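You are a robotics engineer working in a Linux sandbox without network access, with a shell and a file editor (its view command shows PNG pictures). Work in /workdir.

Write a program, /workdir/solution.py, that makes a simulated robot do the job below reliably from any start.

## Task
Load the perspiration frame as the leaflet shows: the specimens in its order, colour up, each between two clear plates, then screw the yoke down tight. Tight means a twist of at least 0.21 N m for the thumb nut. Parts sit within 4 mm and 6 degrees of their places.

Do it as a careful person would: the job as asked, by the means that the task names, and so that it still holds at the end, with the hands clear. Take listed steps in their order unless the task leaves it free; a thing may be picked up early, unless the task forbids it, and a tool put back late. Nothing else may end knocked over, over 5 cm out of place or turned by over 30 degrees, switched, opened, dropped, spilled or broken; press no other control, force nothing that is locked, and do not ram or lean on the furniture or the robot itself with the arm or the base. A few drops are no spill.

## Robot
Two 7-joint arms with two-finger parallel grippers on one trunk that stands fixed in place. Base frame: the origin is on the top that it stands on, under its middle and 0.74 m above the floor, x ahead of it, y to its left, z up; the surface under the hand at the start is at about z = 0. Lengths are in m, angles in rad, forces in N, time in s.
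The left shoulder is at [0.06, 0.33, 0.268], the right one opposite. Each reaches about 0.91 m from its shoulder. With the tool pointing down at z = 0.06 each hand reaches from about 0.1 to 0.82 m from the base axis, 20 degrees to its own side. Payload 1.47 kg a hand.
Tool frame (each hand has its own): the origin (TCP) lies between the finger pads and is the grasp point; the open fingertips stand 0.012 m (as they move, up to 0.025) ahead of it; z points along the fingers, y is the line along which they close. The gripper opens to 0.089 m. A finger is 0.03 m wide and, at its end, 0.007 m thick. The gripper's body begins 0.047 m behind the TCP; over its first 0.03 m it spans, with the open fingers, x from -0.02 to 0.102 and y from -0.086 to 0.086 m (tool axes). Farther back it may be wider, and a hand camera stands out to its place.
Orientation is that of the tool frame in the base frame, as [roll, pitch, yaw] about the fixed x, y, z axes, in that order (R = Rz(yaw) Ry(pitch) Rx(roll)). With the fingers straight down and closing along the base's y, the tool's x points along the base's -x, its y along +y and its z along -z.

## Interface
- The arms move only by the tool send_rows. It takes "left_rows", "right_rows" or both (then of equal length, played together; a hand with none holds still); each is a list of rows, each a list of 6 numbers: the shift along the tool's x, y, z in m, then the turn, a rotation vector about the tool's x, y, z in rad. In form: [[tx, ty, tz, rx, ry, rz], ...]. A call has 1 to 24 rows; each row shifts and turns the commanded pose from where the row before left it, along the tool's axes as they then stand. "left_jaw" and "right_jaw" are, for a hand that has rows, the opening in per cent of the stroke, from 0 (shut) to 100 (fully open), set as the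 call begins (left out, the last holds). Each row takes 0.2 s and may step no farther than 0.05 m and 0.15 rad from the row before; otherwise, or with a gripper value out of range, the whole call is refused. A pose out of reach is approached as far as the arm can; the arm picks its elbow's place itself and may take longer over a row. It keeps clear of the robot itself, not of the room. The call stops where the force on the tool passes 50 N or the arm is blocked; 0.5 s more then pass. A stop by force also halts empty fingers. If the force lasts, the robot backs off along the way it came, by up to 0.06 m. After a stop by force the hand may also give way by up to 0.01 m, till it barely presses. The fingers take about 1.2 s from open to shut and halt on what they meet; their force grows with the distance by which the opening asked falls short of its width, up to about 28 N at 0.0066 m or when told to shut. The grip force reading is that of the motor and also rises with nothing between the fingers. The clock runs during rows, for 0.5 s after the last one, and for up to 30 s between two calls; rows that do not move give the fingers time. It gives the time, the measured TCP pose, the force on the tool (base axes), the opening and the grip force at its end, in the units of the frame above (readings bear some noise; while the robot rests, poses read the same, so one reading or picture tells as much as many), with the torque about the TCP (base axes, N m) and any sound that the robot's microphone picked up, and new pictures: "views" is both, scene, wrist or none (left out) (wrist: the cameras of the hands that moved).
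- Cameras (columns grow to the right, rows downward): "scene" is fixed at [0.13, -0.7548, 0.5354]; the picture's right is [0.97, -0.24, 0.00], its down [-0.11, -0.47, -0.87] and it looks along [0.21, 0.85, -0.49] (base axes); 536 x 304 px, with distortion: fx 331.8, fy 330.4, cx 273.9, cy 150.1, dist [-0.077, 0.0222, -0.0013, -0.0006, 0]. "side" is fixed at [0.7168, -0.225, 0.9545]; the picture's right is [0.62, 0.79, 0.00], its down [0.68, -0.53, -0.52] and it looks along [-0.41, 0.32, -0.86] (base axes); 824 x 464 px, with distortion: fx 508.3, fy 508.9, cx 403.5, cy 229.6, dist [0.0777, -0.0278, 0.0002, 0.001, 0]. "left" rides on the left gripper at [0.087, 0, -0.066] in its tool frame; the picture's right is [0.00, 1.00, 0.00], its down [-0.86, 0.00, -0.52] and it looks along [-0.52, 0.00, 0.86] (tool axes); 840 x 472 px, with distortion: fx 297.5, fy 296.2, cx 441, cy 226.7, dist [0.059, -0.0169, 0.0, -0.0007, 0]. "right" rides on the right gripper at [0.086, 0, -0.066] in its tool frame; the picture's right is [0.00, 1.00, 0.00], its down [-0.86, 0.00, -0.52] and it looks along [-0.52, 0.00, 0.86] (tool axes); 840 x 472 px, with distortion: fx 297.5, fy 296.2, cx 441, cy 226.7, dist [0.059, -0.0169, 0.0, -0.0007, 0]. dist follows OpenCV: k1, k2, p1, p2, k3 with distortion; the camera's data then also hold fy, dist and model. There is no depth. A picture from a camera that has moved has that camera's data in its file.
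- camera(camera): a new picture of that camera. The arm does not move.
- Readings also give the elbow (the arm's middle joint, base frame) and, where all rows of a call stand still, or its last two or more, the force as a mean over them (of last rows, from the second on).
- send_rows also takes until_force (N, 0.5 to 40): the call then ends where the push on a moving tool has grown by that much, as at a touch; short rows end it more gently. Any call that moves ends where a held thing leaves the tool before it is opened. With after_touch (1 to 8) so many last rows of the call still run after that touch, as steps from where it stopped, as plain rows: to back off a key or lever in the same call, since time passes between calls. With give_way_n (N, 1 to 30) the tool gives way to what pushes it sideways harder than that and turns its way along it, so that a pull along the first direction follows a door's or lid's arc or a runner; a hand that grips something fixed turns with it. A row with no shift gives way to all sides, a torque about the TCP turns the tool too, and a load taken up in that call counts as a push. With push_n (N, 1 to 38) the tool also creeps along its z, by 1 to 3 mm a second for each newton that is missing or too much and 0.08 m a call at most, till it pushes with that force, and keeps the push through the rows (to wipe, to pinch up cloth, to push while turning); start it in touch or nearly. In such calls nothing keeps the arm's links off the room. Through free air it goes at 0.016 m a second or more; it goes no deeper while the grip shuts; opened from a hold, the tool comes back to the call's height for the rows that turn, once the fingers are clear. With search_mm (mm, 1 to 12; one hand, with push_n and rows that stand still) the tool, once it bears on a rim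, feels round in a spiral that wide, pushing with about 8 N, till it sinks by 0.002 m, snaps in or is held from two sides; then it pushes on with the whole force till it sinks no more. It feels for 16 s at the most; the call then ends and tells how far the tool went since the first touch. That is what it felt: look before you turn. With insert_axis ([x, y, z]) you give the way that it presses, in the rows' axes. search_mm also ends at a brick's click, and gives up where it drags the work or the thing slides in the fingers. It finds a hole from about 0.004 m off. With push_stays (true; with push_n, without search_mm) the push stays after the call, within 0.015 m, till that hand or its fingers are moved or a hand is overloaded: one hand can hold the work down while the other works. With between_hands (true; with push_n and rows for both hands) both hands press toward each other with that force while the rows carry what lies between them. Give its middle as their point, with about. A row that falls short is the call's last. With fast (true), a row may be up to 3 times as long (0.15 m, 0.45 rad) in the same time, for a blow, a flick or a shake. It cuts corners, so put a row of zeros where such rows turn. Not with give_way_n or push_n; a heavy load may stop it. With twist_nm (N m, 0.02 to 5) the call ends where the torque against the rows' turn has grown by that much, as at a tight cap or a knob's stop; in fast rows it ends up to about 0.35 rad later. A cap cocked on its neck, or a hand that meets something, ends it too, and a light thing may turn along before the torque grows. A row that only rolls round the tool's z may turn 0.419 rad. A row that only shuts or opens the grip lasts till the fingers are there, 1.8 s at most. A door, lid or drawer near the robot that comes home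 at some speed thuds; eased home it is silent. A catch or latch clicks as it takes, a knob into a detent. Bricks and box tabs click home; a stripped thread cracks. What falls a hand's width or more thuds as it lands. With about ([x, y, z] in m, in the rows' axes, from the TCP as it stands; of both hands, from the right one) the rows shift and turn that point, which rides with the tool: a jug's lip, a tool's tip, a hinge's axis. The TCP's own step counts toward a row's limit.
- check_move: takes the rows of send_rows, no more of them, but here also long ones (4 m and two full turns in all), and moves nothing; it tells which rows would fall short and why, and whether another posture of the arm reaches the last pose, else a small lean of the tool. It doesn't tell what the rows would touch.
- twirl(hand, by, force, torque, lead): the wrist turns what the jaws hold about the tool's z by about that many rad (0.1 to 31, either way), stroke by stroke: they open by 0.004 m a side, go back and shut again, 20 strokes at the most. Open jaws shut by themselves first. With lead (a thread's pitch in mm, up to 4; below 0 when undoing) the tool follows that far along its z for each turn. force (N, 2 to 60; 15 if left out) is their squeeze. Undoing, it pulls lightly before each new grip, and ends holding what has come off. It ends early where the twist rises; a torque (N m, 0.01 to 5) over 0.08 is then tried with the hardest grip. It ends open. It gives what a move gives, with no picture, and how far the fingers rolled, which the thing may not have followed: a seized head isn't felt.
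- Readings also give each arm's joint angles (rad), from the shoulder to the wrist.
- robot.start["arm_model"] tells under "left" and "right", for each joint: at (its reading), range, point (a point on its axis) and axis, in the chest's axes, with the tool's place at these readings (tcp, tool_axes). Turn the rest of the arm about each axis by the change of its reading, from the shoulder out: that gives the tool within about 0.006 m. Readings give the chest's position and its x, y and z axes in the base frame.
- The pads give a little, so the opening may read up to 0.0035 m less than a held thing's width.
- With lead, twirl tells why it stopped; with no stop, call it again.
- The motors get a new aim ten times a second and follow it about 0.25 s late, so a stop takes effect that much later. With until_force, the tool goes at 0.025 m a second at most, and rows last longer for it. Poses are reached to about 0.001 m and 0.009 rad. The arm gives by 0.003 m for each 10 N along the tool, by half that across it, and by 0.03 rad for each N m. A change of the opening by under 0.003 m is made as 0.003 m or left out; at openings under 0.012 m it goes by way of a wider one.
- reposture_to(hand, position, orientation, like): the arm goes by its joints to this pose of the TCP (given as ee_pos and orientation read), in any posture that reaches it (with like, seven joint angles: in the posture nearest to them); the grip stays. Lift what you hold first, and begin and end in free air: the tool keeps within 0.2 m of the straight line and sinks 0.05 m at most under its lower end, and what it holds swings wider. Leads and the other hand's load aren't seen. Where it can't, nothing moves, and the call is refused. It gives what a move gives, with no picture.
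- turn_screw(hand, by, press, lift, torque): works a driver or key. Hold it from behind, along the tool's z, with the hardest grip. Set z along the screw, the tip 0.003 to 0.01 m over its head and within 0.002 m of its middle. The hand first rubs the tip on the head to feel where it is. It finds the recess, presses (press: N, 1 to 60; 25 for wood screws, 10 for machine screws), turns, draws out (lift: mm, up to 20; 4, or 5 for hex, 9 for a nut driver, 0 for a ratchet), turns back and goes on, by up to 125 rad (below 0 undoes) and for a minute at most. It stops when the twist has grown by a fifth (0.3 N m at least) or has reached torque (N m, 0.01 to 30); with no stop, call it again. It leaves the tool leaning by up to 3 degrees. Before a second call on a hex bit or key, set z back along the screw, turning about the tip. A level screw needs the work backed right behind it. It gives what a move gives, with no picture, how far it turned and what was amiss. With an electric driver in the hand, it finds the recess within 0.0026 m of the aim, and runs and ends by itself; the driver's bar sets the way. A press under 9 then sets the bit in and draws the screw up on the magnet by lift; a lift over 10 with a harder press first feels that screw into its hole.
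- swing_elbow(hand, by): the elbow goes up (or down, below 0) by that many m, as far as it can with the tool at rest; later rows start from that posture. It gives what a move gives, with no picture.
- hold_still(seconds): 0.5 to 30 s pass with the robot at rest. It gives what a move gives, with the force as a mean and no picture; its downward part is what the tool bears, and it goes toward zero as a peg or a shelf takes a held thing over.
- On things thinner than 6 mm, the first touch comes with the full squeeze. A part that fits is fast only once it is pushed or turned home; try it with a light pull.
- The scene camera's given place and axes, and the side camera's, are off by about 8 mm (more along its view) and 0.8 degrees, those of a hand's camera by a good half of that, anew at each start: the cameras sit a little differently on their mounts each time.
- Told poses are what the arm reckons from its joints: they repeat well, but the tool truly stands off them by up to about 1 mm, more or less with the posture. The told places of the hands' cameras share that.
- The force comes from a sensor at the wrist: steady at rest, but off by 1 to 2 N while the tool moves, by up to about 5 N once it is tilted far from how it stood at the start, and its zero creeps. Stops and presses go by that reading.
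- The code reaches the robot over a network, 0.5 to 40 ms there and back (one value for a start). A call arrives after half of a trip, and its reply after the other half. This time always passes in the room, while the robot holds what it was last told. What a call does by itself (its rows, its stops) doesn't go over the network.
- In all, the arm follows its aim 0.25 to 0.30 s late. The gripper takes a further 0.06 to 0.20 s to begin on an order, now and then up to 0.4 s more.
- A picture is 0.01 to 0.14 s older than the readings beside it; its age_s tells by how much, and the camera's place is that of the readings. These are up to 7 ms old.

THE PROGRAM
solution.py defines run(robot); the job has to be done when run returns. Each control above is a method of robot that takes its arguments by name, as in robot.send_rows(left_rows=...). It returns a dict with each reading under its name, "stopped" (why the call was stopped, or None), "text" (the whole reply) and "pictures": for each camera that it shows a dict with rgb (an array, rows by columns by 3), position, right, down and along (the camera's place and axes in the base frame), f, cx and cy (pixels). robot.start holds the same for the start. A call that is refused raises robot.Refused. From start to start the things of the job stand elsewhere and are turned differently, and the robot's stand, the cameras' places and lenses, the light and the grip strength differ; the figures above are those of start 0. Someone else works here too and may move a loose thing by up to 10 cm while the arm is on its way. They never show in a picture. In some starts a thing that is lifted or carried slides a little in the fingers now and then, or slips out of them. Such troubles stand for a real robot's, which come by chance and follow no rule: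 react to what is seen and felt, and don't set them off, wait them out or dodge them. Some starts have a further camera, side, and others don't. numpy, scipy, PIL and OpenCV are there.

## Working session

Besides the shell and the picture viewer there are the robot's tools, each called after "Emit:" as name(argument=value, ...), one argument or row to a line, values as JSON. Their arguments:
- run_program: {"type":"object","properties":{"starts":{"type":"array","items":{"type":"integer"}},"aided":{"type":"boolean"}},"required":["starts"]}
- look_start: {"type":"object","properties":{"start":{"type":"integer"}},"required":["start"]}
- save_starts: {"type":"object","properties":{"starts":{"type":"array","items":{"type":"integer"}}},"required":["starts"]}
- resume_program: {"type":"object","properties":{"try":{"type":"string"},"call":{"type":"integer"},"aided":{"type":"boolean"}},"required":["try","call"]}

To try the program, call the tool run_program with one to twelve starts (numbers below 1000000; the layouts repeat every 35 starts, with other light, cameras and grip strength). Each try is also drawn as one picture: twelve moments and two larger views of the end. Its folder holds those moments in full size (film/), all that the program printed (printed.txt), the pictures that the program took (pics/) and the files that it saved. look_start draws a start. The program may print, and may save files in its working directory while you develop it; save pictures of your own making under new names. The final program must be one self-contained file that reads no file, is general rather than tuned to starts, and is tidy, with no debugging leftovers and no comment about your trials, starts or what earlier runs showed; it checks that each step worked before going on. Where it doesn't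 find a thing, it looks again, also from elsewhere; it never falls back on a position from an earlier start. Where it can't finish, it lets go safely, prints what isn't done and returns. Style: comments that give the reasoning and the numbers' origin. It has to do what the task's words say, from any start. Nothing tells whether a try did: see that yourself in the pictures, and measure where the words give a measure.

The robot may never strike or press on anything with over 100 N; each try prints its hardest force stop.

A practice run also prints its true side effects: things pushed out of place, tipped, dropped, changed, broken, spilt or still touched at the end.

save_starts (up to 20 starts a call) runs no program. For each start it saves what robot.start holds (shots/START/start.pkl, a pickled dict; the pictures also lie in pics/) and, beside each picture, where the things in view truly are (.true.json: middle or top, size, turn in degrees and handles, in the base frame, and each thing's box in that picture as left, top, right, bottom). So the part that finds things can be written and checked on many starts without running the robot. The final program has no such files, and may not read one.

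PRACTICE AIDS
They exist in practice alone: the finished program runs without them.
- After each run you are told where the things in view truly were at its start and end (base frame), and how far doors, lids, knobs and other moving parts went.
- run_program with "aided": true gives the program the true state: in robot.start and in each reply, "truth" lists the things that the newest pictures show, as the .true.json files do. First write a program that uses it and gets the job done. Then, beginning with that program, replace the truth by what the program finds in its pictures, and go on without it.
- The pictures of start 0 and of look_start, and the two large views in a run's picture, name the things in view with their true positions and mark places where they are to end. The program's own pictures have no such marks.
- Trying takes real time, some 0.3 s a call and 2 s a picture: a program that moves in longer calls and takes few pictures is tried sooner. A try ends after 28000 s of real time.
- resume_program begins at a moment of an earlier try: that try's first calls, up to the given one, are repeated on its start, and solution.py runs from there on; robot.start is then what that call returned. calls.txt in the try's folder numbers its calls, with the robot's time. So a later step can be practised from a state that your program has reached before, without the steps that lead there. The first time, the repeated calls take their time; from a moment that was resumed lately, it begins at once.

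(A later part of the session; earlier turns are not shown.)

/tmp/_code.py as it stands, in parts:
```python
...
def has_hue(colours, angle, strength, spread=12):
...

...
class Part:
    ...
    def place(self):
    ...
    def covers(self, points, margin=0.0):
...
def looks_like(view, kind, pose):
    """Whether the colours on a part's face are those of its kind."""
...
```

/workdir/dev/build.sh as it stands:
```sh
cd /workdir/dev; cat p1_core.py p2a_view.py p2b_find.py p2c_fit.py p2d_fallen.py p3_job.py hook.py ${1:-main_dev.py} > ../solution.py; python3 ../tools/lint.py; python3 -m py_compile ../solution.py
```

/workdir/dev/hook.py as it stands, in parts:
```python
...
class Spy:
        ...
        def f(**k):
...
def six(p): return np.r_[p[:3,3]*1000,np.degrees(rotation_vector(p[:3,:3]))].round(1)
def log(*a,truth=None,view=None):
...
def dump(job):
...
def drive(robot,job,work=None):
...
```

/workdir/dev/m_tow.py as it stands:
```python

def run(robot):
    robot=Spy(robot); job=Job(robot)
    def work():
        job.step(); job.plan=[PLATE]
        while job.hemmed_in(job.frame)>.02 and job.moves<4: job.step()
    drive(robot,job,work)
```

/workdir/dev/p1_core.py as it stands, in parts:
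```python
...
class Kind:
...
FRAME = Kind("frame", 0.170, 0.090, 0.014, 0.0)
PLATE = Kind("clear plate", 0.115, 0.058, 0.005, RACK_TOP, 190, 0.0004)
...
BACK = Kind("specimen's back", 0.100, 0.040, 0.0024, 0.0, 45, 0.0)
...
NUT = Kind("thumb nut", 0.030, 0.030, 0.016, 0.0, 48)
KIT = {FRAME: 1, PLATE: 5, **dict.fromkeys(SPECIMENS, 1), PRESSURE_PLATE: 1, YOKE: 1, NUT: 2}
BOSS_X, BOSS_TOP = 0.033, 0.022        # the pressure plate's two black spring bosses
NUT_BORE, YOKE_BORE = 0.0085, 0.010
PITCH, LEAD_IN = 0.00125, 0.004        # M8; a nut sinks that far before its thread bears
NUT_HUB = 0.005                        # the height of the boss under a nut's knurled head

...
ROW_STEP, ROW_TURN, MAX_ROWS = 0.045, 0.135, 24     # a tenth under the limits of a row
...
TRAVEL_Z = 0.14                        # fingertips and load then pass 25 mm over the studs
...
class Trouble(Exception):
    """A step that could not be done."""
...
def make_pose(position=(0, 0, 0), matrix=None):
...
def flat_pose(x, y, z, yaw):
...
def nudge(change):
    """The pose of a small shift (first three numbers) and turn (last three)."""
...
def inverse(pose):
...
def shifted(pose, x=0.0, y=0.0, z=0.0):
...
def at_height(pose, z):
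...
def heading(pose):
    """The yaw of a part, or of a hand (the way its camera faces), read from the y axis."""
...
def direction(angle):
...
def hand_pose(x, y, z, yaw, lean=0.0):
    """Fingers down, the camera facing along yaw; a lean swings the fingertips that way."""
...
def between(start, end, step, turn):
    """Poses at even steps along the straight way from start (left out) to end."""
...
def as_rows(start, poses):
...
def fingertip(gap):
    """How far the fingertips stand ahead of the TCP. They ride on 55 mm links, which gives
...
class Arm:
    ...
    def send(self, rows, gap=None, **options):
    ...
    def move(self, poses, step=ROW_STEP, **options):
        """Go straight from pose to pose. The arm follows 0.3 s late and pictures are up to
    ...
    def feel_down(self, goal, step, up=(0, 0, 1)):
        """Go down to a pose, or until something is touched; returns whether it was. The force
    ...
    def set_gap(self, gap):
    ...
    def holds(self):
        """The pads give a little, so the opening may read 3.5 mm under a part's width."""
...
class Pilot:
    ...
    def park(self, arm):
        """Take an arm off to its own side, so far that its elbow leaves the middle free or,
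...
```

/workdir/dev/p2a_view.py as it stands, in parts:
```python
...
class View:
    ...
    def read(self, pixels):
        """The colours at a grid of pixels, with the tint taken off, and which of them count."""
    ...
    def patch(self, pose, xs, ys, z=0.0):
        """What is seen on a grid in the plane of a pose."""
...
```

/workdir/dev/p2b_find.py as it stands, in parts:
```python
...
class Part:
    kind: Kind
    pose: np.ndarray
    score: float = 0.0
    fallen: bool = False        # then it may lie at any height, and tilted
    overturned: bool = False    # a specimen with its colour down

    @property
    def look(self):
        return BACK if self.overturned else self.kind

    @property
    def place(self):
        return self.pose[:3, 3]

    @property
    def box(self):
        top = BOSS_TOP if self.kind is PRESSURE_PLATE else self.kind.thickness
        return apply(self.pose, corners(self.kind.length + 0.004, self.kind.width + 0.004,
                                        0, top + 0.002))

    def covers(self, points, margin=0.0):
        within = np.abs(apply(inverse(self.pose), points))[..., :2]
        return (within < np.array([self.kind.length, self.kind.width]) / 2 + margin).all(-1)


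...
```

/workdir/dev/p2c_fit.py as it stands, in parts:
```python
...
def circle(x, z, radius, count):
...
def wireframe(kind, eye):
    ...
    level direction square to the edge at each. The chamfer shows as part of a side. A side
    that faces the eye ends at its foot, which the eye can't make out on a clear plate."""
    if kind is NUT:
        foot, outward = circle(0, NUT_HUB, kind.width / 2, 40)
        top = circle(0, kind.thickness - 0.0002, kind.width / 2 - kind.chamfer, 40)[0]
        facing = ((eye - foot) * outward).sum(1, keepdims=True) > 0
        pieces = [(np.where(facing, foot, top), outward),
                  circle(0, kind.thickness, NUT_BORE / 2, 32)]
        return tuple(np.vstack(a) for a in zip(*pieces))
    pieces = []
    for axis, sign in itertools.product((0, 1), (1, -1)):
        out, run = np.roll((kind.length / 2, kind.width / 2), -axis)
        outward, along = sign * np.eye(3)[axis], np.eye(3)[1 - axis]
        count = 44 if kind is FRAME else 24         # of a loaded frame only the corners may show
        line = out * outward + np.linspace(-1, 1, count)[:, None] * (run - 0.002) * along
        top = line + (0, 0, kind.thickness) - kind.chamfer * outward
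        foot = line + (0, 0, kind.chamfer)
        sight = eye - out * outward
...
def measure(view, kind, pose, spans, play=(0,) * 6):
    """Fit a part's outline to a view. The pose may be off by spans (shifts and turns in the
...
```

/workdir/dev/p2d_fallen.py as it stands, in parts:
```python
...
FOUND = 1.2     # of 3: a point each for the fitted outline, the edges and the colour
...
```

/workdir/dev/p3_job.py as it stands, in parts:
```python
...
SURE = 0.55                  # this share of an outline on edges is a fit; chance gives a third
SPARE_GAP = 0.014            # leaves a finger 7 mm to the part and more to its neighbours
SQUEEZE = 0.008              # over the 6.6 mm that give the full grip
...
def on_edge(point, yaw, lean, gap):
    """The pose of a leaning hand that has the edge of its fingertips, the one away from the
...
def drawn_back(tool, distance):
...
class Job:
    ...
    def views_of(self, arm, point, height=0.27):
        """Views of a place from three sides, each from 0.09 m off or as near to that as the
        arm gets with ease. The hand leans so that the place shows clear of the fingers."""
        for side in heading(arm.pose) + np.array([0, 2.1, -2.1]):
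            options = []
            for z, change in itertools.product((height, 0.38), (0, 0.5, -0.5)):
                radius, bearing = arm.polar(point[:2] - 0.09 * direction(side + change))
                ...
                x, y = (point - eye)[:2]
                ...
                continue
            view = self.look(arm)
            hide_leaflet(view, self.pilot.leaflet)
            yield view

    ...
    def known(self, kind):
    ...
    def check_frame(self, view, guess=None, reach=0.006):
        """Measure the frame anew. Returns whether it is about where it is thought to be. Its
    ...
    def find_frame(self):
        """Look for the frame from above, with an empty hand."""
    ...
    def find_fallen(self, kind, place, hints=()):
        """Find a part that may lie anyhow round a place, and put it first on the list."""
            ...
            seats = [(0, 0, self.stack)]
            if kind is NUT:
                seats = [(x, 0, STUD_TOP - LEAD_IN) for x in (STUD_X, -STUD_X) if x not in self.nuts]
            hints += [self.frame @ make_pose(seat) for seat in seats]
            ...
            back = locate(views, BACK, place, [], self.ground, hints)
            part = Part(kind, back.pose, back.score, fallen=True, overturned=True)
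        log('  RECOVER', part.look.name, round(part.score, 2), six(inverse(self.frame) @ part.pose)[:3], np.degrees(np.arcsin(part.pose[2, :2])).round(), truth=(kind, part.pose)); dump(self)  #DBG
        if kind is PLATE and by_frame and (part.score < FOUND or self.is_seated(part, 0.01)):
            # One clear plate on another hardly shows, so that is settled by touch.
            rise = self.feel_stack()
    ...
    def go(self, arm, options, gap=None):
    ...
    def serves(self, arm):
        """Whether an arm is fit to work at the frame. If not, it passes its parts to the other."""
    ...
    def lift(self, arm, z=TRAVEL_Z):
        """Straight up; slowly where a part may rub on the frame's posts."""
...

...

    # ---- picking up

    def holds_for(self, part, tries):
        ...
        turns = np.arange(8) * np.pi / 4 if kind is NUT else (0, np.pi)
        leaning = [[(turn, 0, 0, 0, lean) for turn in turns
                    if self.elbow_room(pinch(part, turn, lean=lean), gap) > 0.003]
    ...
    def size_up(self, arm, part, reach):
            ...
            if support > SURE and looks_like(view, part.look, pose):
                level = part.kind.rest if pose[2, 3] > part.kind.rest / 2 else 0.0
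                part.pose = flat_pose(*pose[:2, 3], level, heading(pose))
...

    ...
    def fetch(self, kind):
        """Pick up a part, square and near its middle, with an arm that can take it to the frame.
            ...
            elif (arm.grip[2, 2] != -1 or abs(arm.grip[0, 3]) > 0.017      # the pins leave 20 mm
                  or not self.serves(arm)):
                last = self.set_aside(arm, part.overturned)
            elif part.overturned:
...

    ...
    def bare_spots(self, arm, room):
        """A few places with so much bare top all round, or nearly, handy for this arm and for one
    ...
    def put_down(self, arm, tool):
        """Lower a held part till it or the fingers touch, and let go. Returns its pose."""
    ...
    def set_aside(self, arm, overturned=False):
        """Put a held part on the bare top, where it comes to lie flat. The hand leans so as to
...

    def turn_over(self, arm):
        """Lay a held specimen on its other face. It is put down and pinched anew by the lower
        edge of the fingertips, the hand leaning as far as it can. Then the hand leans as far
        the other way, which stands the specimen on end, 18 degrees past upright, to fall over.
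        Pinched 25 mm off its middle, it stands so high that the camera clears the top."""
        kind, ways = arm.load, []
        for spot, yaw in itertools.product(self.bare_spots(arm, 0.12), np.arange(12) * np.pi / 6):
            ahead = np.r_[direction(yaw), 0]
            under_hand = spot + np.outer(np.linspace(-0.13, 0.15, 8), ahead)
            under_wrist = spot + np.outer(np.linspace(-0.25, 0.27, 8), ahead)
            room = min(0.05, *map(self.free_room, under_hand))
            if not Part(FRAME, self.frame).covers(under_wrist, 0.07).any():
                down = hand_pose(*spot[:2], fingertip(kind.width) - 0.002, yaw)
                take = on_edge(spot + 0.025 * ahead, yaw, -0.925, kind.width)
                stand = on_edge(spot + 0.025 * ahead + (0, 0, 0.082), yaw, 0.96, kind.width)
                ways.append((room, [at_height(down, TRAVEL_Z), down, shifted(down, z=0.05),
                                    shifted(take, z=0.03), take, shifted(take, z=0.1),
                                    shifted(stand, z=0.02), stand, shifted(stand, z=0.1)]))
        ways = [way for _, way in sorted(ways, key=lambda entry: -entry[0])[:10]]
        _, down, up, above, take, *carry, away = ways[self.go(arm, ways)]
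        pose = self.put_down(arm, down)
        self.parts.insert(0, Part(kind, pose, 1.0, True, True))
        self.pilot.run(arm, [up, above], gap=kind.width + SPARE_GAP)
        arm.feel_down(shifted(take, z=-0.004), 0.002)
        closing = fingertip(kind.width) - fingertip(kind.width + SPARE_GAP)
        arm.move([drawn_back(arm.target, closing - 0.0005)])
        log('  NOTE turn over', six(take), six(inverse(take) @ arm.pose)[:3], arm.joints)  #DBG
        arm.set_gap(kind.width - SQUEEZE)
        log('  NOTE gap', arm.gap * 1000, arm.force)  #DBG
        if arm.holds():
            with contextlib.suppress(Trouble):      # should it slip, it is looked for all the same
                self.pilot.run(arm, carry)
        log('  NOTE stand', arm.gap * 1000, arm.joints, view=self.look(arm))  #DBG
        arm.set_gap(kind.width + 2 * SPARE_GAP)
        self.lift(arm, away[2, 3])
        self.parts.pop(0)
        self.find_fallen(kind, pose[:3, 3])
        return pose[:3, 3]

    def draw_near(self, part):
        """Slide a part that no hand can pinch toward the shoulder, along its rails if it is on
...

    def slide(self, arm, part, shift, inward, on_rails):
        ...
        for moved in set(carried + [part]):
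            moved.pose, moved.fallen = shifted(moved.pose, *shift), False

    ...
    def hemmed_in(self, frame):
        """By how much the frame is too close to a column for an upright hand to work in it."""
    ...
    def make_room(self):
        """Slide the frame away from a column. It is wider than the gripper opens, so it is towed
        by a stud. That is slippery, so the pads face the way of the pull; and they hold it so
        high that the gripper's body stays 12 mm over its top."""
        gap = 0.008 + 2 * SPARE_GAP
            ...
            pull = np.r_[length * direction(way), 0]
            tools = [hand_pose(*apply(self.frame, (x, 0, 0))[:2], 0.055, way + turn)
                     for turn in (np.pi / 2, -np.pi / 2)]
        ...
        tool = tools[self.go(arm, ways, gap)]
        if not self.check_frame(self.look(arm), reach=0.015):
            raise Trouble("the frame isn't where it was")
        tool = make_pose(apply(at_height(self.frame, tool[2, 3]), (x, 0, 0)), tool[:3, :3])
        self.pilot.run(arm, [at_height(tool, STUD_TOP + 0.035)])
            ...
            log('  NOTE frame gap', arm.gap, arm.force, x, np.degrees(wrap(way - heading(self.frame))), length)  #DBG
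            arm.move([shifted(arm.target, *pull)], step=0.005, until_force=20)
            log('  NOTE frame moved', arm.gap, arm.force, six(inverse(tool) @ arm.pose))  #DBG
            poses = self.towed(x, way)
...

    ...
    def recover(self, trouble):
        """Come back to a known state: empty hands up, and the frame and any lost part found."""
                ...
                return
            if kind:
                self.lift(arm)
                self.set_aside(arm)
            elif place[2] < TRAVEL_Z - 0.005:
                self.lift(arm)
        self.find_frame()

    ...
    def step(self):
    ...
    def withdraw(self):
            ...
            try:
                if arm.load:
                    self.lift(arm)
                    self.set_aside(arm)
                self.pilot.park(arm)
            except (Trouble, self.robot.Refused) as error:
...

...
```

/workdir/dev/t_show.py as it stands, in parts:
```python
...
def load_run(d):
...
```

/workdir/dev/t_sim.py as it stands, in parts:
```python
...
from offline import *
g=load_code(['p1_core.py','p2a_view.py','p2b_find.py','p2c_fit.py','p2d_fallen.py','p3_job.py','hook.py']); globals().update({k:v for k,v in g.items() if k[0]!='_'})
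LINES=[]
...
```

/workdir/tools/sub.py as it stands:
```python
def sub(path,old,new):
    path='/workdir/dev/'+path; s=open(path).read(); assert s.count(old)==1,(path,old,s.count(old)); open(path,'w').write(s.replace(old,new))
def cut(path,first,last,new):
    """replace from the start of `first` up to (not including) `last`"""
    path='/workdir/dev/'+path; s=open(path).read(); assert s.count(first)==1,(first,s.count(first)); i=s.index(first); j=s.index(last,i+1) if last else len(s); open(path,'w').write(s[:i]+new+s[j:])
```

View /workdir/view/a.png

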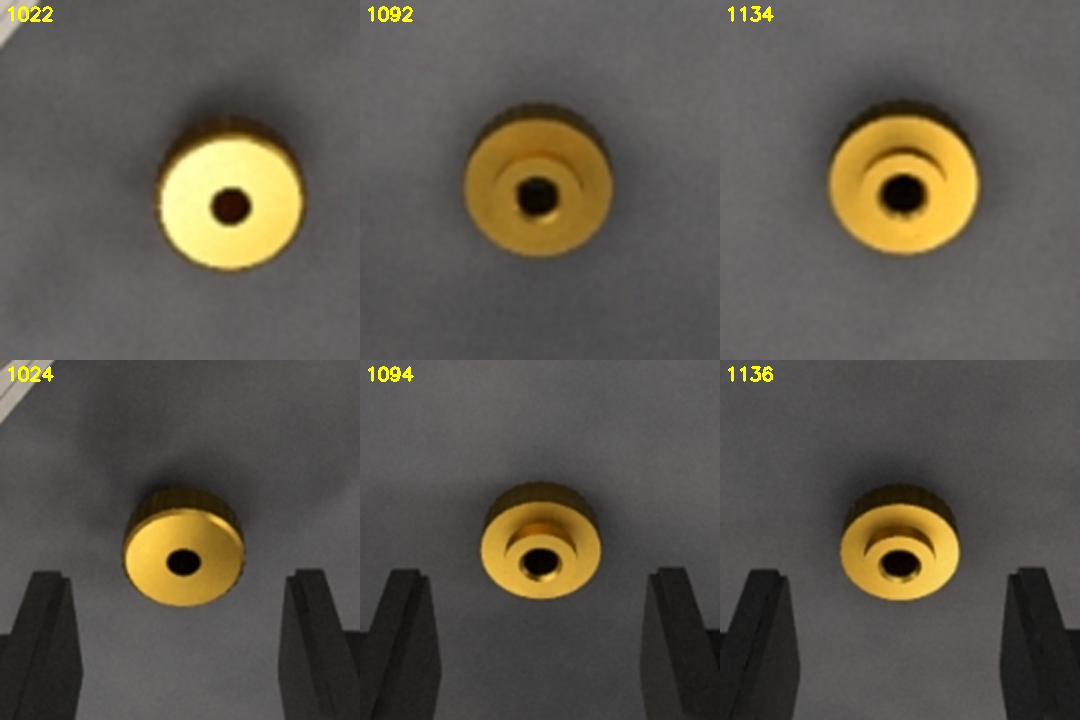

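```bash
cd /workdir; PYTHONPATH=tools python3 - <<'E'
from sub import *
c='p1_core.py'; j='p3_job.py'
sub(c,'''KIT = {FRAME''','''UPTURNED_NUT = Kind("upturned nut", 0.030, 0.030, 0.016, 0.0, 48)
KIT = {FRAME''')
sub(c,'''NUT_HUB = 0.005                        # the height of the boss under a nut's knurled head''','''HUB_HEIGHT, HUB_WIDTH = 0.005, 0.018   # the boss under a nut's knurled head''')
sub('p2b_find.py','''    overturned: bool = False    # a specimen with its colour down''','''    overturned: bool = False    # a specimen with its colour down, or a nut on its head''')
sub('p2b_find.py','''        return BACK if self.overturned else self.kind''','''        return (UPTURNED_NUT if self.kind is NUT else BACK) if self.overturned else self.kind''')
cut('p2c_fit.py','''    if kind is NUT:
        foot, outward''','''        return tuple(np.vstack(a) for a in zip(*pieces))
    pieces = []''','''    if kind in (NUT, UPTURNED_NUT):
        drop = HUB_HEIGHT * (kind is UPTURNED_NUT)
        foot, outward = circle(0, HUB_HEIGHT - drop, kind.width / 2, 40)
        top = circle(0, kind.thickness - drop - 0.0002, kind.width / 2 - kind.chamfer, 40)[0]
        facing = ((eye - foot) * outward).sum(1) > 0
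        pieces = [(np.where(facing[:, None], foot, top), outward),
                  circle(0, kind.thickness, NUT_BORE / 2 + drop / 10, 32)]
        if drop:        # the hub's rim shows against its side
            pieces.append((circle(0, kind.thickness, HUB_WIDTH / 2, 40)[0][facing], outward[facing]))
''')
E
cat > /tmp/nv2.py <<'E'
import sys; sys.path.insert(0,'/workdir/dev')
from t_show import *
import re
for run in sys.argv[1:]:
    d='/workdir/runs/'+run; R=load_run(d); out=[]
    for l in open(d+'/log.txt'):
        m=re.match(r'\[(\d+)\]\s+size thumb nut.*tilt (\d+)',l)
        if not m: continue
        v=R[int(m[1])]; tt=[t for t in v.meta['truth'] or [] if t['name']=='thumb nut']
        p=flat_pose(*v.tool[:2,3],0,0); far=v.tool[2,3]>.1; reach=.018 if far else .005
        s=[measure(v,k,p,(reach,reach,0,0,0,0),(0,0,.001,.02,.02,0))[1] for k in(NUT,UPTURNED_NUT)]
        if not far: out.append('%s%.2f/%.2f'%('U' if int(m[2])>90 else '',*s))
    print(run,*out)
E
python3 /tmp/nv2.py 036_start{39,61,64,56,50,37,45,59} 034_start{67,63,57,38}
```

```text
036_start39 0.95/0.31 0.10/0.16 U0.55/0.80 U0.33/0.69 U0.53/0.76 U0.45/0.78 U0.47/0.78 U0.53/0.76
036_start61 1.00/0.31 1.00/0.27
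036_start64 0.97/0.27 1.00/0.38 1.00/0.23 1.00/0.26 1.00/0.25 1.00/0.18
036_start56 1.00/0.18 1.00/0.22 1.00/0.24 1.00/0.20 1.00/0.24 1.00/0.22
036_start50 0.97/0.29 0.97/0.29 0.97/0.29
036_start37 0.93/0.26 0.95/0.27
036_start45 1.00/0.18 1.00/0.24
036_start59 1.00/0.29 1.00/0.20 1.00/0.26 1.00/0.18 1.00/0.14 1.00/0.26
034_start67 0.82/0.24 1.00/0.27 1.00/0.27 0.97/0.30 0.97/0.27 U0.55/0.71 U0.40/0.71 U0.47/0.65 U0.42/0.75
034_start63 0.95/0.20 1.00/0.29
034_start57 0.97/0.20 1.00/0.26
034_start38 0.97/0.22 1.00/0.27
```

```bash
cd /workdir; PYTHONPATH=tools python3 - <<'E'
from sub import *
c='p1_core.py'; j='p3_job.py'
cut(j,'''            view = self.look(arm)
            turn = 0 if part.kind is NUT else 10 * reach''','''                level = part.kind.rest''','''            view, turn = self.look(arm), 0 if part.kind is NUT else 10 * reach
            spans = (reach, reach, 0.7 * reach * (not part.fallen), 0, 0, turn)
            fits = [measure(view, look, part.pose, spans, (0, 0, 0.001, 0.02, 0.02, 0))
                    for look in ((NUT, UPTURNED_NUT) if part.kind is NUT else (part.look,))]
            pose, support = max(fits, key=lambda fit: fit[1])
            log('  size', part.kind.name, np.round([f[1] for f in fits], 2), six(inverse(part.pose) @ pose), truth=(part.kind, pose))  #DBG
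            if support > SURE and looks_like(view, part.look, pose):
                if part.kind is NUT:
                    part.overturned = support > fits[0][1]
''')
sub(j,'''                  or not self.serves(arm)):
                last = self.set_aside(arm, part.overturned)''','''                  or kind is NUT and part.place[2] > 0.003        # which way up is not known yet
                  or not self.serves(arm)):
                last = self.set_aside(arm, part.overturned)''')
cut(j,'    def turn_over(','    def draw_near(','''    def turn_over(self, arm):
        """Lay a held part on its other face. It is put down and pinched anew by the lower edge
        of the fingertips, the hand leaning as far as it can, and then the hand leans the other
        way. That stands a specimen on end, 18 degrees past upright, to fall over; pinched 25 mm
        off its middle, it stands so high that the camera clears the top. A nut is too low for
        that, so it takes two quarter turns, and waits on its rim between the open fingers."""
        kind, ways = arm.load, []
        gap = kind.width + SPARE_GAP
        edges = [(0.025, 0, -0.925), (0.025, 0.082, 0.96)]      # ahead of the spot, height, lean
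        if kind is NUT:
            edges = [(0.002, 0, -0.925), (0, 0.014, 0.55), (-0.001, 0.006, -0.925), (0, 0.014, 0.55)]
        for spot, yaw in itertools.product(self.bare_spots(arm, 0.12), np.arange(12) * np.pi / 6):
            ahead = np.r_[direction(yaw), 0]
            under_hand = spot + np.outer(np.linspace(-0.13, 0.15, 8), ahead)
            under_wrist = spot + np.outer(np.linspace(-0.25, 0.27, 8), ahead)
            room = min(0.05, *map(self.free_room, under_hand))
            if not Part(FRAME, self.frame).covers(under_wrist, 0.07).any():
                down = hand_pose(*spot[:2], fingertip(kind.width) - 0.002, yaw)
                ways.append((room, [at_height(down, TRAVEL_Z), down] + [
                    on_edge(spot + x * ahead + (0, 0, z), yaw, lean, kind.width)
                    for x, z, lean in edges]))
        ways = [way for _, way in sorted(ways, key=lambda entry: -entry[0])[:10]]
        _, down, *turns = ways[self.go(arm, ways)]
        pose = self.put_down(arm, down)
        self.parts.insert(0, Part(kind, pose, 1.0, True, True))
        self.pilot.run(arm, [shifted(down, z=0.05), shifted(turns[0], z=0.03)], gap=gap)
        arm.feel_down(shifted(turns[0], z=-0.004), 0.002)
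        arm.move([drawn_back(arm.target, fingertip(kind.width) - fingertip(gap) - 0.0005)])
        for number, (take, stand) in enumerate(zip(turns[::2], turns[1::2])):
            if number:
                self.pilot.run(arm, [take])
            log('  NOTE turn over', six(take), six(inverse(take) @ arm.pose)[:3], arm.joints, view=self.look(arm))  #DBG
            arm.set_gap(kind.width - SQUEEZE)
            log('  NOTE gap', arm.gap * 1000, arm.force)  #DBG
            if not arm.holds():
                break
            with contextlib.suppress(Trouble):      # should it slip, it is looked for all the same
                self.pilot.run(arm, [at_height(take, stand[2, 3] + 0.02), shifted(stand, z=0.012)])
                arm.feel_down(stand, 0.002)
            log('  NOTE stand', arm.gap * 1000, six(inverse(stand) @ arm.pose)[:3], arm.joints, view=self.look(arm))  #DBG
            arm.set_gap(gap + SPARE_GAP * (kind is not NUT))
        self.lift(arm, turns[-1][2, 3] + 0.1)
        self.parts.pop(0)
        self.find_fallen(kind, pose[:3, 3])
        return pose[:3, 3]

''')
sub(j,'''            part = Part(kind, back.pose, back.score, fallen=True, overturned=True)
''','''            part = Part(kind, back.pose, back.score, fallen=True, overturned=True)
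        elif kind is NUT:
            part = on_its_rim(views, part.place) or part
''')
sub(j,'''        leaning = [[(turn, 0, 0, 0, lean)''','''        if kind is NUT and part.pose[2, 2] < 0.1:       # on its rim, to be tipped toward the camera
            return [[(0, 0, 0, np.pi / 2)]]
        leaning = [[(turn, 0, 0, 0, lean)''')
s=open('dev/p2d_fallen.py').read()
s+='''

def on_its_rim(views, place):
    """A nut that stands on the top within 15 mm of a place, or None. Cut at the height of its
    axis, what is brass in all views is then 30 mm long and under 21 mm wide, and not round."""
    steps = np.arange(-30, 31) * 0.001
    patches = [view.patch(flat_pose(*place[:2], NUT.width / 2, 0), steps, steps) for view in views]
    brass = np.all([has_hue(colours, NUT.hue, 0.2) | ~free for colours, free in patches], axis=0)
    if place[2] > NUT.width or not 250 < brass.sum() < 650:
        return None
    points = place[:2] + steps[np.argwhere(brass)[:, ::-1]]
    spread, axes = np.linalg.eigh(np.cov(points.T))
    log('  RECOVER rim', brass.sum(), 4000 * np.sqrt(spread))  #DBG
    if spread[0] > 0.5 * spread[1] or not 0.026 < 4 * np.sqrt(spread[1]) < 0.037:
        return None
    middle = flat_pose(*points.mean(0), NUT.width / 2, np.arctan2(axes[1, 0], axes[0, 0]))
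    return Part(NUT, middle @ nudge((NUT.thickness / 2, 0, 0, 0, -np.pi / 2, 0)), 2 * FOUND, True)
'''
open('dev/p2d_fallen.py','w').write(s)
sub(j,'''            moved.pose, moved.fallen = shifted(moved.pose, *shift), False''','''            moved.pose, moved.fallen, moved.score = shifted(moved.pose, *shift), False, 1.0''')
# tow
sub(j,'''by a stud. That is slippery, so the pads face the way of the pull; and they hold it so
        high that the gripper's body stays 12 mm over its top."""''','''by a stud, which takes some 20 N. The pads face the way of the pull, and hold the stud
        as low as the gripper's body lets them."""''')
sub(j,"0.055, way + turn)","0.051, way + turn)")
sub(j,'''        if not self.check_frame(self.look(arm), reach=0.015):
            raise Trouble("the frame isn't where it was")
        tool = make_pose(''','''        self.check_frame(self.look(arm))
        tool = make_pose(''')
sub(j,'''            arm.move([shifted(arm.target, *pull)], step=0.005, until_force=20)
''','''            if arm.gap > 0.004:
                arm.move([shifted(arm.target, *pull)], step=0.005, until_force=40)
''')
E
grep -n "def patch" -A12 dev/p2a_view.py; grep -n "def has_hue" -A8 dev/p2*.py | cut -d- -f3-; sh dev/build.sh m_tow.py; cat dev/resume.py; cat dev/m_turn.py
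```

```text
62:    def patch(self, pose, xs, ys, z=0.0):
63-        """What is seen on a grid in the plane of a pose."""
64-        x, y = np.meshgrid(xs, ys)
65-        return self.read(self.project(apply(pose, np.stack([x, y, np.full_like(x, z)], -1))))
66-
67-
68-def hue(colours):
69-    """A colour without its brightness, as a complex number: the angle is the hue (red at 0,
70-    green at 120 degrees, blue at 240) and the size tells how strong it is."""
71-    return colours @ np.exp(2j * np.pi / 3 * np.arange(3)).astype(np.complex64)
dev/p2b_find.py:3:def has_hue(colours, angle, strength, spread=12):
    tone = hue(colours) * np.exp(-1j * np.radians(angle))
    return (np.abs(np.angle(tone)) < np.radians(spread)) & (np.abs(tone) > strength)


def is_cream(view, colours):
    """The backing of a specimen: a faint tint, which steel lacks, and twice the top's light."""
    return ((np.abs(hue(colours) - 0.08 * np.exp(1j * np.radians(BACK.hue))) < 0.055)
            & (colours.mean(-1) > view.arm.shade + 0.3))
# usage: resume.py run_dir call main_file  -> builds solution.py with the state embedded
import sys,pickle,base64,zlib,subprocess
d,n,main=sys.argv[1],int(sys.argv[2]),sys.argv[3]
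S=pickle.load(open(d+'/states.pkl','rb')); print(list(S)); S=dict(S[n],bare=S['bare'],truth=None)
open('/workdir/dev/_resume.py','w').write("\nimport base64,zlib\nSAVED=pickle.loads(zlib.decompress(base64.b64decode(%r)))\n"%base64.b64encode(zlib.compress(pickle.dumps(S)))+open('/workdir/dev/'+main).read())
subprocess.run(['sh','/workdir/dev/build.sh','_resume.py'])

def run(robot):
    robot=Spy(robot); job=Job(robot)
    def work():
        job.step(); job.step()
        kind=job.plan[1]
        for n in range(3):
            try:
                arm=job.fetch(kind); log('NOTE fetched'); dump(job)
                job.turn_over(arm); log('NOTE turned',[(p.kind.name,p.overturned,round(p.score,2)) for p in job.known(kind)]); dump(job)
                arm=job.fetch(kind); log('NOTE fetched again',view=job.look(arm))
                job.set_aside(arm); return
            except Trouble as e:
                log('NOTE',e); job.recover(e)
    drive(robot,job,work)
```

Emit:
run_program(
  starts=[61,64,56],
  aided=true,
)

```text
start 61: the program ran to its end; ended at 86 s after 47 calls; force stops 0; side effects: pf base is still touched; picture: runs/038_start61/film.png
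truly, at the start (base frame, m): frame base middle [0.222, 0.264, 0.045], turned 145.0 degrees; acrylic plate middle [0.095, 0.454, 0.015], turned -24.0 degrees; webbing specimen middle [0.184, -0.059, 0.013], turned -13.0 degrees; acrylic plate middle [0.132, 0.536, 0.015], turned -24.0 degrees; webbing specimen middle [0.217, 0.084, 0.013], turned -13.0 degrees; acrylic plate middle [0.169, 0.618, 0.015], turned -24.0 degrees; webbing specimen middle [0.167, -0.13, 0.013], turned -13.0 degrees; acrylic plate middle [0.423, 0.498, 0.015], turned -4.0 degrees; webbing specimen middle [0.201, 0.013, 0.013], turned -13.0 degrees; acrylic plate middle [0.429, 0.588, 0.015], turned -4.0 degrees; pressure plate middle [0.397, 0.407, 0.023], turned 5.0 degrees; yoke bar middle [0.382, -0.034, 0.004], turned -172.0 degrees; thumb nut middle [0.373, 0.168, 0.008], turned -136.0 degrees; thumb nut middle [0.413, -0.161, 0.008], turned 140.0 degrees; leaflet middle [0.606, 0.13, 0.133], turned -90.0 degrees; plate rest middle [0.423, 0.498, 0.006], turned -94.0 degrees
truly, at the end (base frame, m): frame base middle [0.343, 0.712, 0.278], turned -92.0 degrees; acrylic plate middle [0.095, 0.454, 0.015], turned -24.0 degrees; webbing specimen middle [0.184, -0.059, 0.013], turned -13.0 degrees; acrylic plate middle [0.132, 0.536, 0.015], turned -24.0 degrees; webbing specimen middle [0.217, 0.084, 0.013], turned -13.0 degrees; acrylic plate middle [0.169, 0.618, 0.015], turned -24.0 degrees; webbing specimen middle [0.167, -0.13, 0.013], turned -13.0 degrees; acrylic plate middle [0.423, 0.498, 0.015], turned -4.0 degrees; webbing specimen middle [0.201, 0.013, 0.013], turned -13.0 degrees; acrylic plate middle [0.429, 0.588, 0.015], turned -4.0 degrees; pressure plate middle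 [0.397, 0.407, 0.023], turned 5.0 degrees; yoke bar middle [0.382, -0.034, 0.004], turned -172.0 degrees; thumb nut middle [0.373, 0.168, 0.008], turned -136.0 degrees; thumb nut middle [0.413, -0.161, 0.008], turned 140.0 degrees; plate rest middle [0.423, 0.498, 0.006], turned -94.0 degrees; plate rest middle [0.132, 0.536, 0.006], turned -114.0 degrees
TROUBLE the left hand falls short
real 59

start 64: the program ran to its end; ended at 95 s after 50 calls; force stops 0; side effects: none; picture: runs/038_start64/film.png
truly, at the start (base frame, m): frame base middle [0.186, 0.191, 0.045], turned 121.0 degrees; acrylic plate middle [0.287, 0.392, 0.015], turned 1.0 degrees; webbing specimen middle [0.246, -0.118, 0.013], turned -5.0 degrees; acrylic plate middle [0.285, 0.482, 0.015], turned 1.0 degrees; webbing specimen middle [0.257, 0.028, 0.013], turned -5.0 degrees; acrylic plate middle [0.283, 0.572, 0.015], turned 1.0 degrees; webbing specimen middle [0.24, -0.19, 0.013], turned -5.0 degrees; acrylic plate middle [0.433, 0.439, 0.015], turned 7.0 degrees; webbing specimen middle [0.252, -0.045, 0.013], turned -5.0 degrees; acrylic plate middle [0.423, 0.529, 0.015], turned 7.0 degrees; pressure plate middle [0.444, 0.35, 0.023], turned 7.0 degrees; yoke bar middle [0.111, -0.12, 0.004], turned -59.0 degrees; thumb nut middle [0.384, 0.106, 0.008], turned 106.0 degrees; thumb nut middle [0.466, 0.138, 0.008], turned -130.0 degrees; plate rest middle [0.433, 0.439, 0.006], turned -83.0 degrees; plate rest middle [0.285, 0.482, 0.006], turned -89.0 degrees
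truly, at the end (base frame, m): frame base middle [0.315, 0.234, 0.045], turned -180.0 degrees; acrylic plate middle [0.287, 0.392, 0.015], turned 1.0 degrees; webbing specimen middle [0.246, -0.118, 0.013], turned -5.0 degrees; acrylic plate middle [0.285, 0.482, 0.015], turned 1.0 degrees; webbing specimen middle [0.257, 0.028, 0.013], turned -5.0 degrees; acrylic plate middle [0.283, 0.572, 0.015], turned 1.0 degrees; webbing specimen middle [0.24, -0.19, 0.013], turned -5.0 degrees; acrylic plate middle [0.433, 0.439, 0.015], turned 7.0 degrees; webbing specimen middle [0.252, -0.045, 0.013], turned -5.0 degrees; acrylic plate middle [0.423, 0.529, 0.015], turned 7.0 degrees; pressure plate middle [0.444, 0.35, 0.023], turned 7.0 degrees; yoke bar middle [0.111, -0.12, 0.004], turned -59.0 degrees; thumb nut middle [0.384, 0.106, 0.008], turned 106.0 degrees; thumb nut middle [0.466, 0.138, 0.008], turned -130.0 degrees; plate rest middle [0.285, 0.482, 0.006], turned -89.0 degrees; plate rest middle [0.433, 0.439, 0.006], turned -83.0 degrees
DONE
real 64

start 56: the program ran to its end; ended at 84 s after 46 calls; force stops 0; side effects: none; picture: runs/038_start56/film.png
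truly, at the start (base frame, m): frame base middle [0.239, 0.262, 0.045], turned -72.0 degrees; acrylic plate middle [0.197, 0.446, 0.015], turned -13.0 degrees; webbing specimen middle [0.38, -0.04, 0.013], turned -3.0 degrees; acrylic plate middle [0.217, 0.533, 0.015], turned -13.0 degrees; webbing specimen middle [0.388, 0.106, 0.013], turned -3.0 degrees; acrylic plate middle [0.237, 0.621, 0.015], turned -13.0 degrees; webbing specimen middle [0.375, -0.113, 0.013], turned -3.0 degrees; acrylic plate middle [0.443, 0.497, 0.015], turned -6.0 degrees; webbing specimen middle [0.384, 0.033, 0.013], turned -3.0 degrees; acrylic plate middle [0.452, 0.586, 0.015], turned -6.0 degrees; pressure plate middle [0.433, 0.407, 0.023], turned -6.0 degrees; yoke bar middle [0.367, 0.258, 0.004], turned 92.0 degrees; thumb nut middle [0.484, 0.195, 0.008], turned -31.0 degrees; thumb nut middle [0.541, -0.103, 0.008], turned 80.0 degrees; plate rest middle [0.443, 0.497, 0.006], turned -96.0 degrees; plate rest middle [0.382, -0.004, 0.006], turned -93.0 degrees
truly, at the end (base frame, m): frame base middle [0.421, 0.181, 0.056], turned 42.0 degrees; acrylic plate middle [0.197, 0.446, 0.015], turned -13.0 degrees; webbing specimen middle [0.409, -0.041, 0.013], turned -17.0 degrees; acrylic plate middle [0.217, 0.533, 0.015], turned -13.0 degrees; webbing specimen middle [0.454, 0.117, 0.016], turned -42.0 degrees; acrylic plate middle [0.237, 0.621, 0.015], turned -13.0 degrees; webbing specimen middle [0.389, -0.111, 0.013], turned -18.0 degrees; acrylic plate middle [0.443, 0.497, 0.015], turned -6.0 degrees; webbing specimen middle [0.439, 0.025, 0.013], turned -24.0 degrees; acrylic plate middle [0.452, 0.586, 0.015], turned -6.0 degrees; pressure plate middle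 [0.433, 0.407, 0.023], turned -6.0 degrees; yoke bar middle [0.368, 0.258, 0.004], turned 93.0 degrees; thumb nut middle [0.486, 0.199, 0.008], turned -29.0 degrees; thumb nut middle [0.541, -0.103, 0.008], turned 80.0 degrees; plate rest middle [0.421, -0.005, 0.006], turned -106.0 degrees; leaflet middle [0.653, 0.21, 0.133], turned -93.0 degrees
TROUBLE the left hand falls short
real 62
The left hand stays where it is: stopped in row 13 (left hand): the held thing left the tool; the commanded pose is now the measured one
```

```bash
cd /workdir; for s in 61 64 56; do echo == $s; grep -A5 "frame gap" runs/038_start$s/log.txt | grep -v "check:" | sed 's/np.float64//g' | cut -c1-150; done
```

```text
== 61
[43]   NOTE frame gap 0.0077 [-1.4 -0.7  0.7] -0.0625 -129.30604135545363 0.15000000000000002
== 64
[41]   NOTE frame gap 0.0076 [0.1 0.4 0.2] -0.0625 -91.45076134000762 0.19
[43]   NOTE frame moved 0.0076 [-5.9 -0.8  0.1] [  2.3 186.1   3.    0.4   0.3   0.1]
[48]   frame 0.95 [ 6.2 -2.2 -0.1  1. ] | true [-0.6  1.2] foot 0.1 yaw -0.8 tilt 0
[48]   NOTE hemmed 0.01558416223784903
== 56
[41]   NOTE frame gap 0.0077 [ 0.6 -2.7 -0.1] -0.0625 167.6312370780021 0.14
  [45] send_rows stopped: stopped in row 13 (left hand): the held thing left the tool
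```

```bash
cd /workdir; for s in 61 56 64; do awk '$1>=41 && $1<=46' runs/038_start$s/trace.txt | cut -c1-200; echo; done
```

```text
41 send l 3 {} t66.8 [272.4 226.5 125. ] [0.  0.3 0.7] gap 35.7 [-0.11 -0.86  0.62  2.94  0.54  1.03  1.85] 
42 send l 18 {'until_force': 3.5} t71.0 [273.9 226.8  51.7] [-0.3  0.5  0.6] gap 35.7 [-0.1  -0.53  0.74  3.02  0.62  0.62  1.86] 
43 send l 1 {'left_jaw': 0.0} t72.3 [273.6 226.7  50.8] [-1.4 -0.7  0.7] gap 7.7 [-0.1  -0.53  0.74  3.02  0.63  0.62  1.86] 
44 send l 24 {'until_force': 40} t77.7 [380.9 256.4  47.3] [-3.3  1.2 -2. ] gap 7.7 [-0.53 -0.1   0.78  2.74  0.16  0.48  1.94] 
45 send l 9 {'until_force': 40} t80.0 [413.4 264.7  47.1] [-4.6 -0.1 -0.7] gap 7.7 [-0.58  0.02  0.76  2.64 -0.02  0.49  2.02] 

41 send l 1 {'left_jaw': 0.0} t71.5 [259.6 202.7  51.4] [ 0.6 -2.7 -0.1] gap 7.7 [ 0.3  -0.47  0.37  3.05  0.32  0.55  0.45] 
42 send l 24 {'until_force': 40} t76.9 [268.   92.9  46.4] [-1.4  5.  -1. ] gap 7.7 [ 0.27 -0.14  0.61  2.79  0.17  0.48  0.83] 
43 send l 7 {'until_force': 40} t78.9 [270.2  69.2  46.4] [-0.3  4.2 -1.7] gap 7.7 [ 0.26 -0.07  0.65  2.72  0.09  0.48  0.93] 
45 send l 24 {} t82.2 [433.1 203.  186.9] [0.3 0.2 0. ] gap 0.0 [-0.08 -0.22  0.39  2.38  0.12  0.96  1.3 ] stopped in row 13 (left hand): the held 
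46 send l 5 {} t83.8 [399.2 168.7 172.7] [0.3 0.  0.2] gap 0.0 [-0.   -0.26  0.43  2.46  0.13  0.94  1.19] 

41 send l 1 {'left_jaw': 0.0} t73.4 [217.8 138.1  51.2] [0.1 0.4 0.2] gap 7.6 [ 0.2  -0.52  0.88  2.98  0.7   0.64  2.5 ] 
42 send l 24 {'until_force': 40} t78.8 [318.7 198.6  48.9] [-7.3 -0.6  0.2] gap 7.6 [-0.2  -0.27  0.76  2.86  0.39  0.52  2.29] 
43 send l 16 {'until_force': 40} t82.6 [378.5 232.8  48. ] [-5.9 -0.8  0.1] gap 7.6 [-0.4  -0.09  0.72  2.73  0.13  0.49  2.29] 
44 send l 1 {'left_jaw': 40.49493813273341} t84.3 [378.5 232.8  47.9] [-0.2  0.1  0.1] gap 35.7 [-0.4  -0.09  0.72  2.73  0.13  0.49  2.29] 
45 send l 5 {} t85.9 [381.6 232.7 142.7] [-0.2  0.1  0.1] gap 35.7 [-0.31 -0.4   0.61  2.63  0.3   0.87  2.15] 
```

```bash
cd /workdir; PYTHONPATH=tools python3 - <<'E'
from sub import *
c='p1_core.py'; j='p3_job.py'
sub(j,'''                arm.move([shifted(arm.target, *pull)], step=0.005, until_force=40)
''','''                line = between(arm.pose, shifted(arm.pose, *pull), 0.005, ROW_TURN)
                arm.send(as_rows(arm.pose, line), until_force=40)
                arm.target = arm.pose       # it lags under the pull
''')
sub(j,'''    # ---- picking up
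''','''    def free_hand(self, arm):
        """Bring a hand up, empty. With no load, it may yet be shut on a stud or a nut."""
        if arm.load:
            self.lift(arm)
            self.set_aside(arm)
        elif arm.pose[2, 3] < TRAVEL_Z - 0.005:
            arm.set_gap(arm.gap + SPARE_GAP)
            self.lift(arm)

    # ---- picking up
''')
sub(j,'''            if kind:
                self.lift(arm)
                self.set_aside(arm)
            elif place[2] < TRAVEL_Z - 0.005:
                self.lift(arm)
        self.find_frame()''','''            self.free_hand(arm)
        self.find_frame()''')
sub(j,'''                if arm.load:
                    self.lift(arm)
                    self.set_aside(arm)
                self.pilot.park(arm)''','''                self.free_hand(arm)
                self.pilot.park(arm)''')
E
cat > dev/m_nut.py <<'E'

def run(robot):
    robot=Spy(robot); job=Job(robot)
    def work():
        job.step(); job.plan=[PLATE]
        while job.hemmed_in(job.frame)>.02 and job.moves<4: job.step()
        job.wanted[NUT]=1; job.parts=[p for p in job.parts if p.kind is not NUT or p in job.known(NUT)]
        for n in range(3):
            try:
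                arm=job.fetch(NUT); log('NOTE fetched'); dump(job)
                job.turn_over(arm); log('NOTE turned',[(p.kind.name,p.overturned,round(p.score,2)) for p in job.known(NUT)]); dump(job)
                arm=job.fetch(NUT); log('NOTE fetched again',view=job.look(arm))
                # stand it on its rim and have it found
                spot=job.bare_spots(arm,.12)[0]; yaw=heading(arm.pose); down=hand_pose(*spot[:2],fingertip(.03)-.002,yaw); ah=np.r_[direction(yaw),0]
                take,stand=on_edge(spot+.002*ah+(0,0,.005),yaw,-.925,.03),on_edge(spot+(0,0,.014),yaw,.6,.03)
                job.go(arm,[[at_height(down,.14),down,take,stand]]); job.put_down(arm,down); job.pilot.run(arm,[shifted(down,z=.05),shifted(take,z=.03),take],gap=.044); arm.set_gap(.02)
                job.pilot.run(arm,[shifted(take,z=.03),shifted(stand,z=.012)]); arm.feel_down(stand,.002); arm.set_gap(.044); job.lift(arm)
                job.find_fallen(NUT,spot); dump(job)
                arm=job.fetch(NUT); log('NOTE fetched from rim',view=job.look(arm))
                job.set_aside(arm); return
            except Trouble as e:
                log('NOTE',e); job.recover(e)
    drive(robot,job,work)
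E
sh dev/build.sh m_nut.py
```

```text
(no output)
```

Emit:
run_program(
  starts=[61,56,0],
  aided=true,
)

```text
start 61: the program ran to its end; ended at 392 s after 226 calls; force stops 0; side effects: none; picture: runs/039_start61/film.png
truly, at the start (base frame, m): frame base middle [0.222, 0.264, 0.045], turned 145.0 degrees; acrylic plate middle [0.095, 0.454, 0.015], turned -24.0 degrees; webbing specimen middle [0.184, -0.059, 0.013], turned -13.0 degrees; acrylic plate middle [0.132, 0.536, 0.015], turned -24.0 degrees; webbing specimen middle [0.217, 0.084, 0.013], turned -13.0 degrees; acrylic plate middle [0.169, 0.618, 0.015], turned -24.0 degrees; webbing specimen middle [0.167, -0.13, 0.013], turned -13.0 degrees; acrylic plate middle [0.423, 0.498, 0.015], turned -4.0 degrees; webbing specimen middle [0.201, 0.013, 0.013], turned -13.0 degrees; acrylic plate middle [0.429, 0.588, 0.015], turned -4.0 degrees; pressure plate middle [0.397, 0.407, 0.023], turned 5.0 degrees; yoke bar middle [0.382, -0.034, 0.004], turned -172.0 degrees; thumb nut middle [0.373, 0.168, 0.008], turned -136.0 degrees; thumb nut middle [0.413, -0.161, 0.008], turned 140.0 degrees; leaflet middle [0.606, 0.13, 0.133], turned -90.0 degrees; plate rest middle [0.423, 0.498, 0.006], turned -94.0 degrees
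truly, at the end (base frame, m): frame base middle [0.351, 0.265, 0.045], turned -178.0 degrees; acrylic plate middle [0.095, 0.454, 0.015], turned -24.0 degrees; webbing specimen middle [0.184, -0.059, 0.013], turned -13.0 degrees; acrylic plate middle [0.132, 0.536, 0.015], turned -24.0 degrees; webbing specimen middle [0.217, 0.084, 0.013], turned -13.0 degrees; acrylic plate middle [0.169, 0.618, 0.015], turned -24.0 degrees; webbing specimen middle [0.167, -0.13, 0.013], turned -13.0 degrees; acrylic plate middle [0.423, 0.498, 0.015], turned -4.0 degrees; webbing specimen middle [0.201, 0.013, 0.013], turned -13.0 degrees; acrylic plate middle [0.429, 0.588, 0.015], turned -4.0 degrees; pressure plate middle [0.397, 0.407, 0.023], turned 5.0 degrees; yoke bar middle [0.382, -0.034, 0.004], turned -172.0 degrees; thumb nut middle [0.294, 0.763, 0.008], turned 85.0 degrees; thumb nut middle [0.413, -0.161, 0.008], turned 140.0 degrees; plate rest middle [0.423, 0.498, 0.006], turned -94.0 degrees; plate rest middle [0.132, 0.536, 0.006], turned -114.0 degrees
DONE
real 221

start 56: the program ran to its end; ended at 620 s after 342 calls; force stops 0; side effects: none; picture: runs/039_start56/film.png
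truly, at the start (base frame, m): frame base middle [0.239, 0.262, 0.045], turned -72.0 degrees; acrylic plate middle [0.197, 0.446, 0.015], turned -13.0 degrees; webbing specimen middle [0.38, -0.04, 0.013], turned -3.0 degrees; acrylic plate middle [0.217, 0.533, 0.015], turned -13.0 degrees; webbing specimen middle [0.388, 0.106, 0.013], turned -3.0 degrees; acrylic plate middle [0.237, 0.621, 0.015], turned -13.0 degrees; webbing specimen middle [0.375, -0.113, 0.013], turned -3.0 degrees; acrylic plate middle [0.443, 0.497, 0.015], turned -6.0 degrees; webbing specimen middle [0.384, 0.033, 0.013], turned -3.0 degrees; acrylic plate middle [0.452, 0.586, 0.015], turned -6.0 degrees; pressure plate middle [0.433, 0.407, 0.023], turned -6.0 degrees; yoke bar middle [0.367, 0.258, 0.004], turned 92.0 degrees; thumb nut middle [0.484, 0.195, 0.008], turned -31.0 degrees; thumb nut middle [0.541, -0.103, 0.008], turned 80.0 degrees; plate rest middle [0.443, 0.497, 0.006], turned -96.0 degrees; plate rest middle [0.382, -0.004, 0.006], turned -93.0 degrees
truly, at the end (base frame, m): frame base middle [0.258, 0.131, 0.045], turned -80.0 degrees; acrylic plate middle [0.197, 0.446, 0.015], turned -13.0 degrees; webbing specimen middle [0.38, -0.04, 0.013], turned -3.0 degrees; acrylic plate middle [0.217, 0.533, 0.015], turned -13.0 degrees; webbing specimen middle [0.388, 0.106, 0.013], turned -3.0 degrees; acrylic plate middle [0.237, 0.621, 0.015], turned -13.0 degrees; webbing specimen middle [0.375, -0.113, 0.013], turned -3.0 degrees; acrylic plate middle [0.443, 0.497, 0.015], turned -6.0 degrees; webbing specimen middle [0.384, 0.033, 0.013], turned -3.0 degrees; acrylic plate middle [0.452, 0.586, 0.015], turned -6.0 degrees; pressure plate middle [0.433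, 0.407, 0.023], turned -6.0 degrees; yoke bar middle [0.367, 0.258, 0.004], turned 92.0 degrees; thumb nut middle [0.574, 0.729, 0.008], turned 157.0 degrees; thumb nut middle [0.541, -0.103, 0.008], turned 80.0 degrees; plate rest middle [0.217, 0.533, 0.006], turned -103.0 degrees; plate rest middle [0.443, 0.497, 0.006], turned -96.0 degrees
the left hand finds no way there; looking again
DONE
real 322

start 0: the program ran to its end; ended at 367 s after 210 calls; force stops 0; side effects: none; picture: runs/039_start0/film.png
truly, at the start (base frame, m): frame base middle [0.297, 0.099, 0.045], turned -125.0 degrees; acrylic plate middle [0.26, 0.269, 0.015], turned 20.0 degrees; webbing specimen middle [0.263, -0.204, 0.013], turned -1.0 degrees; acrylic plate middle [0.228, 0.354, 0.015], turned 20.0 degrees; webbing specimen middle [0.266, -0.058, 0.013], turned -1.0 degrees; acrylic plate middle [0.197, 0.438, 0.015], turned 20.0 degrees; webbing specimen middle [0.262, -0.277, 0.013], turned -1.0 degrees; acrylic plate middle [0.459, 0.398, 0.015], turned 13.0 degrees; webbing specimen middle [0.265, -0.131, 0.013], turned -1.0 degrees; acrylic plate middle [0.438, 0.485, 0.015], turned 13.0 degrees; pressure plate middle [0.479, 0.31, 0.023], turned 13.0 degrees; yoke bar middle [0.449, -0.105, 0.004], turned -62.0 degrees; thumb nut middle [0.404, -0.258, 0.008], turned 9.0 degrees; thumb nut middle [0.443, 0.128, 0.008], turned -60.0 degrees; plate rest middle [0.459, 0.398, 0.006], turned -77.0 degrees; plate rest middle [0.264, -0.168, 0.006], turned -91.0 degrees
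truly, at the end (base frame, m): frame base middle [0.297, 0.099, 0.045], turned -125.0 degrees; acrylic plate middle [0.26, 0.269, 0.015], turned 20.0 degrees; webbing specimen middle [0.263, -0.204, 0.013], turned -1.0 degrees; acrylic plate middle [0.228, 0.354, 0.015], turned 20.0 degrees; webbing specimen middle [0.266, -0.058, 0.013], turned -1.0 degrees; acrylic plate middle [0.197, 0.438, 0.015], turned 20.0 degrees; webbing specimen middle [0.262, -0.277, 0.013], turned -1.0 degrees; acrylic plate middle [0.459, 0.398, 0.015], turned 13.0 degrees; webbing specimen middle [0.265, -0.131, 0.013], turned -1.0 degrees; acrylic plate middle [0.438, 0.485, 0.015], turned 13.0 degrees; pressure plate middle [0.479, 0.31, 0.023], turned 13.0 degrees; yoke bar middle [0.449, -0.105, 0.004], turned -62.0 degrees; thumb nut middle [0.507, -0.357, 0.008], turned -161.0 degrees; thumb nut middle [0.443, 0.128, 0.008], turned -60.0 degrees
DONE
real 201
```

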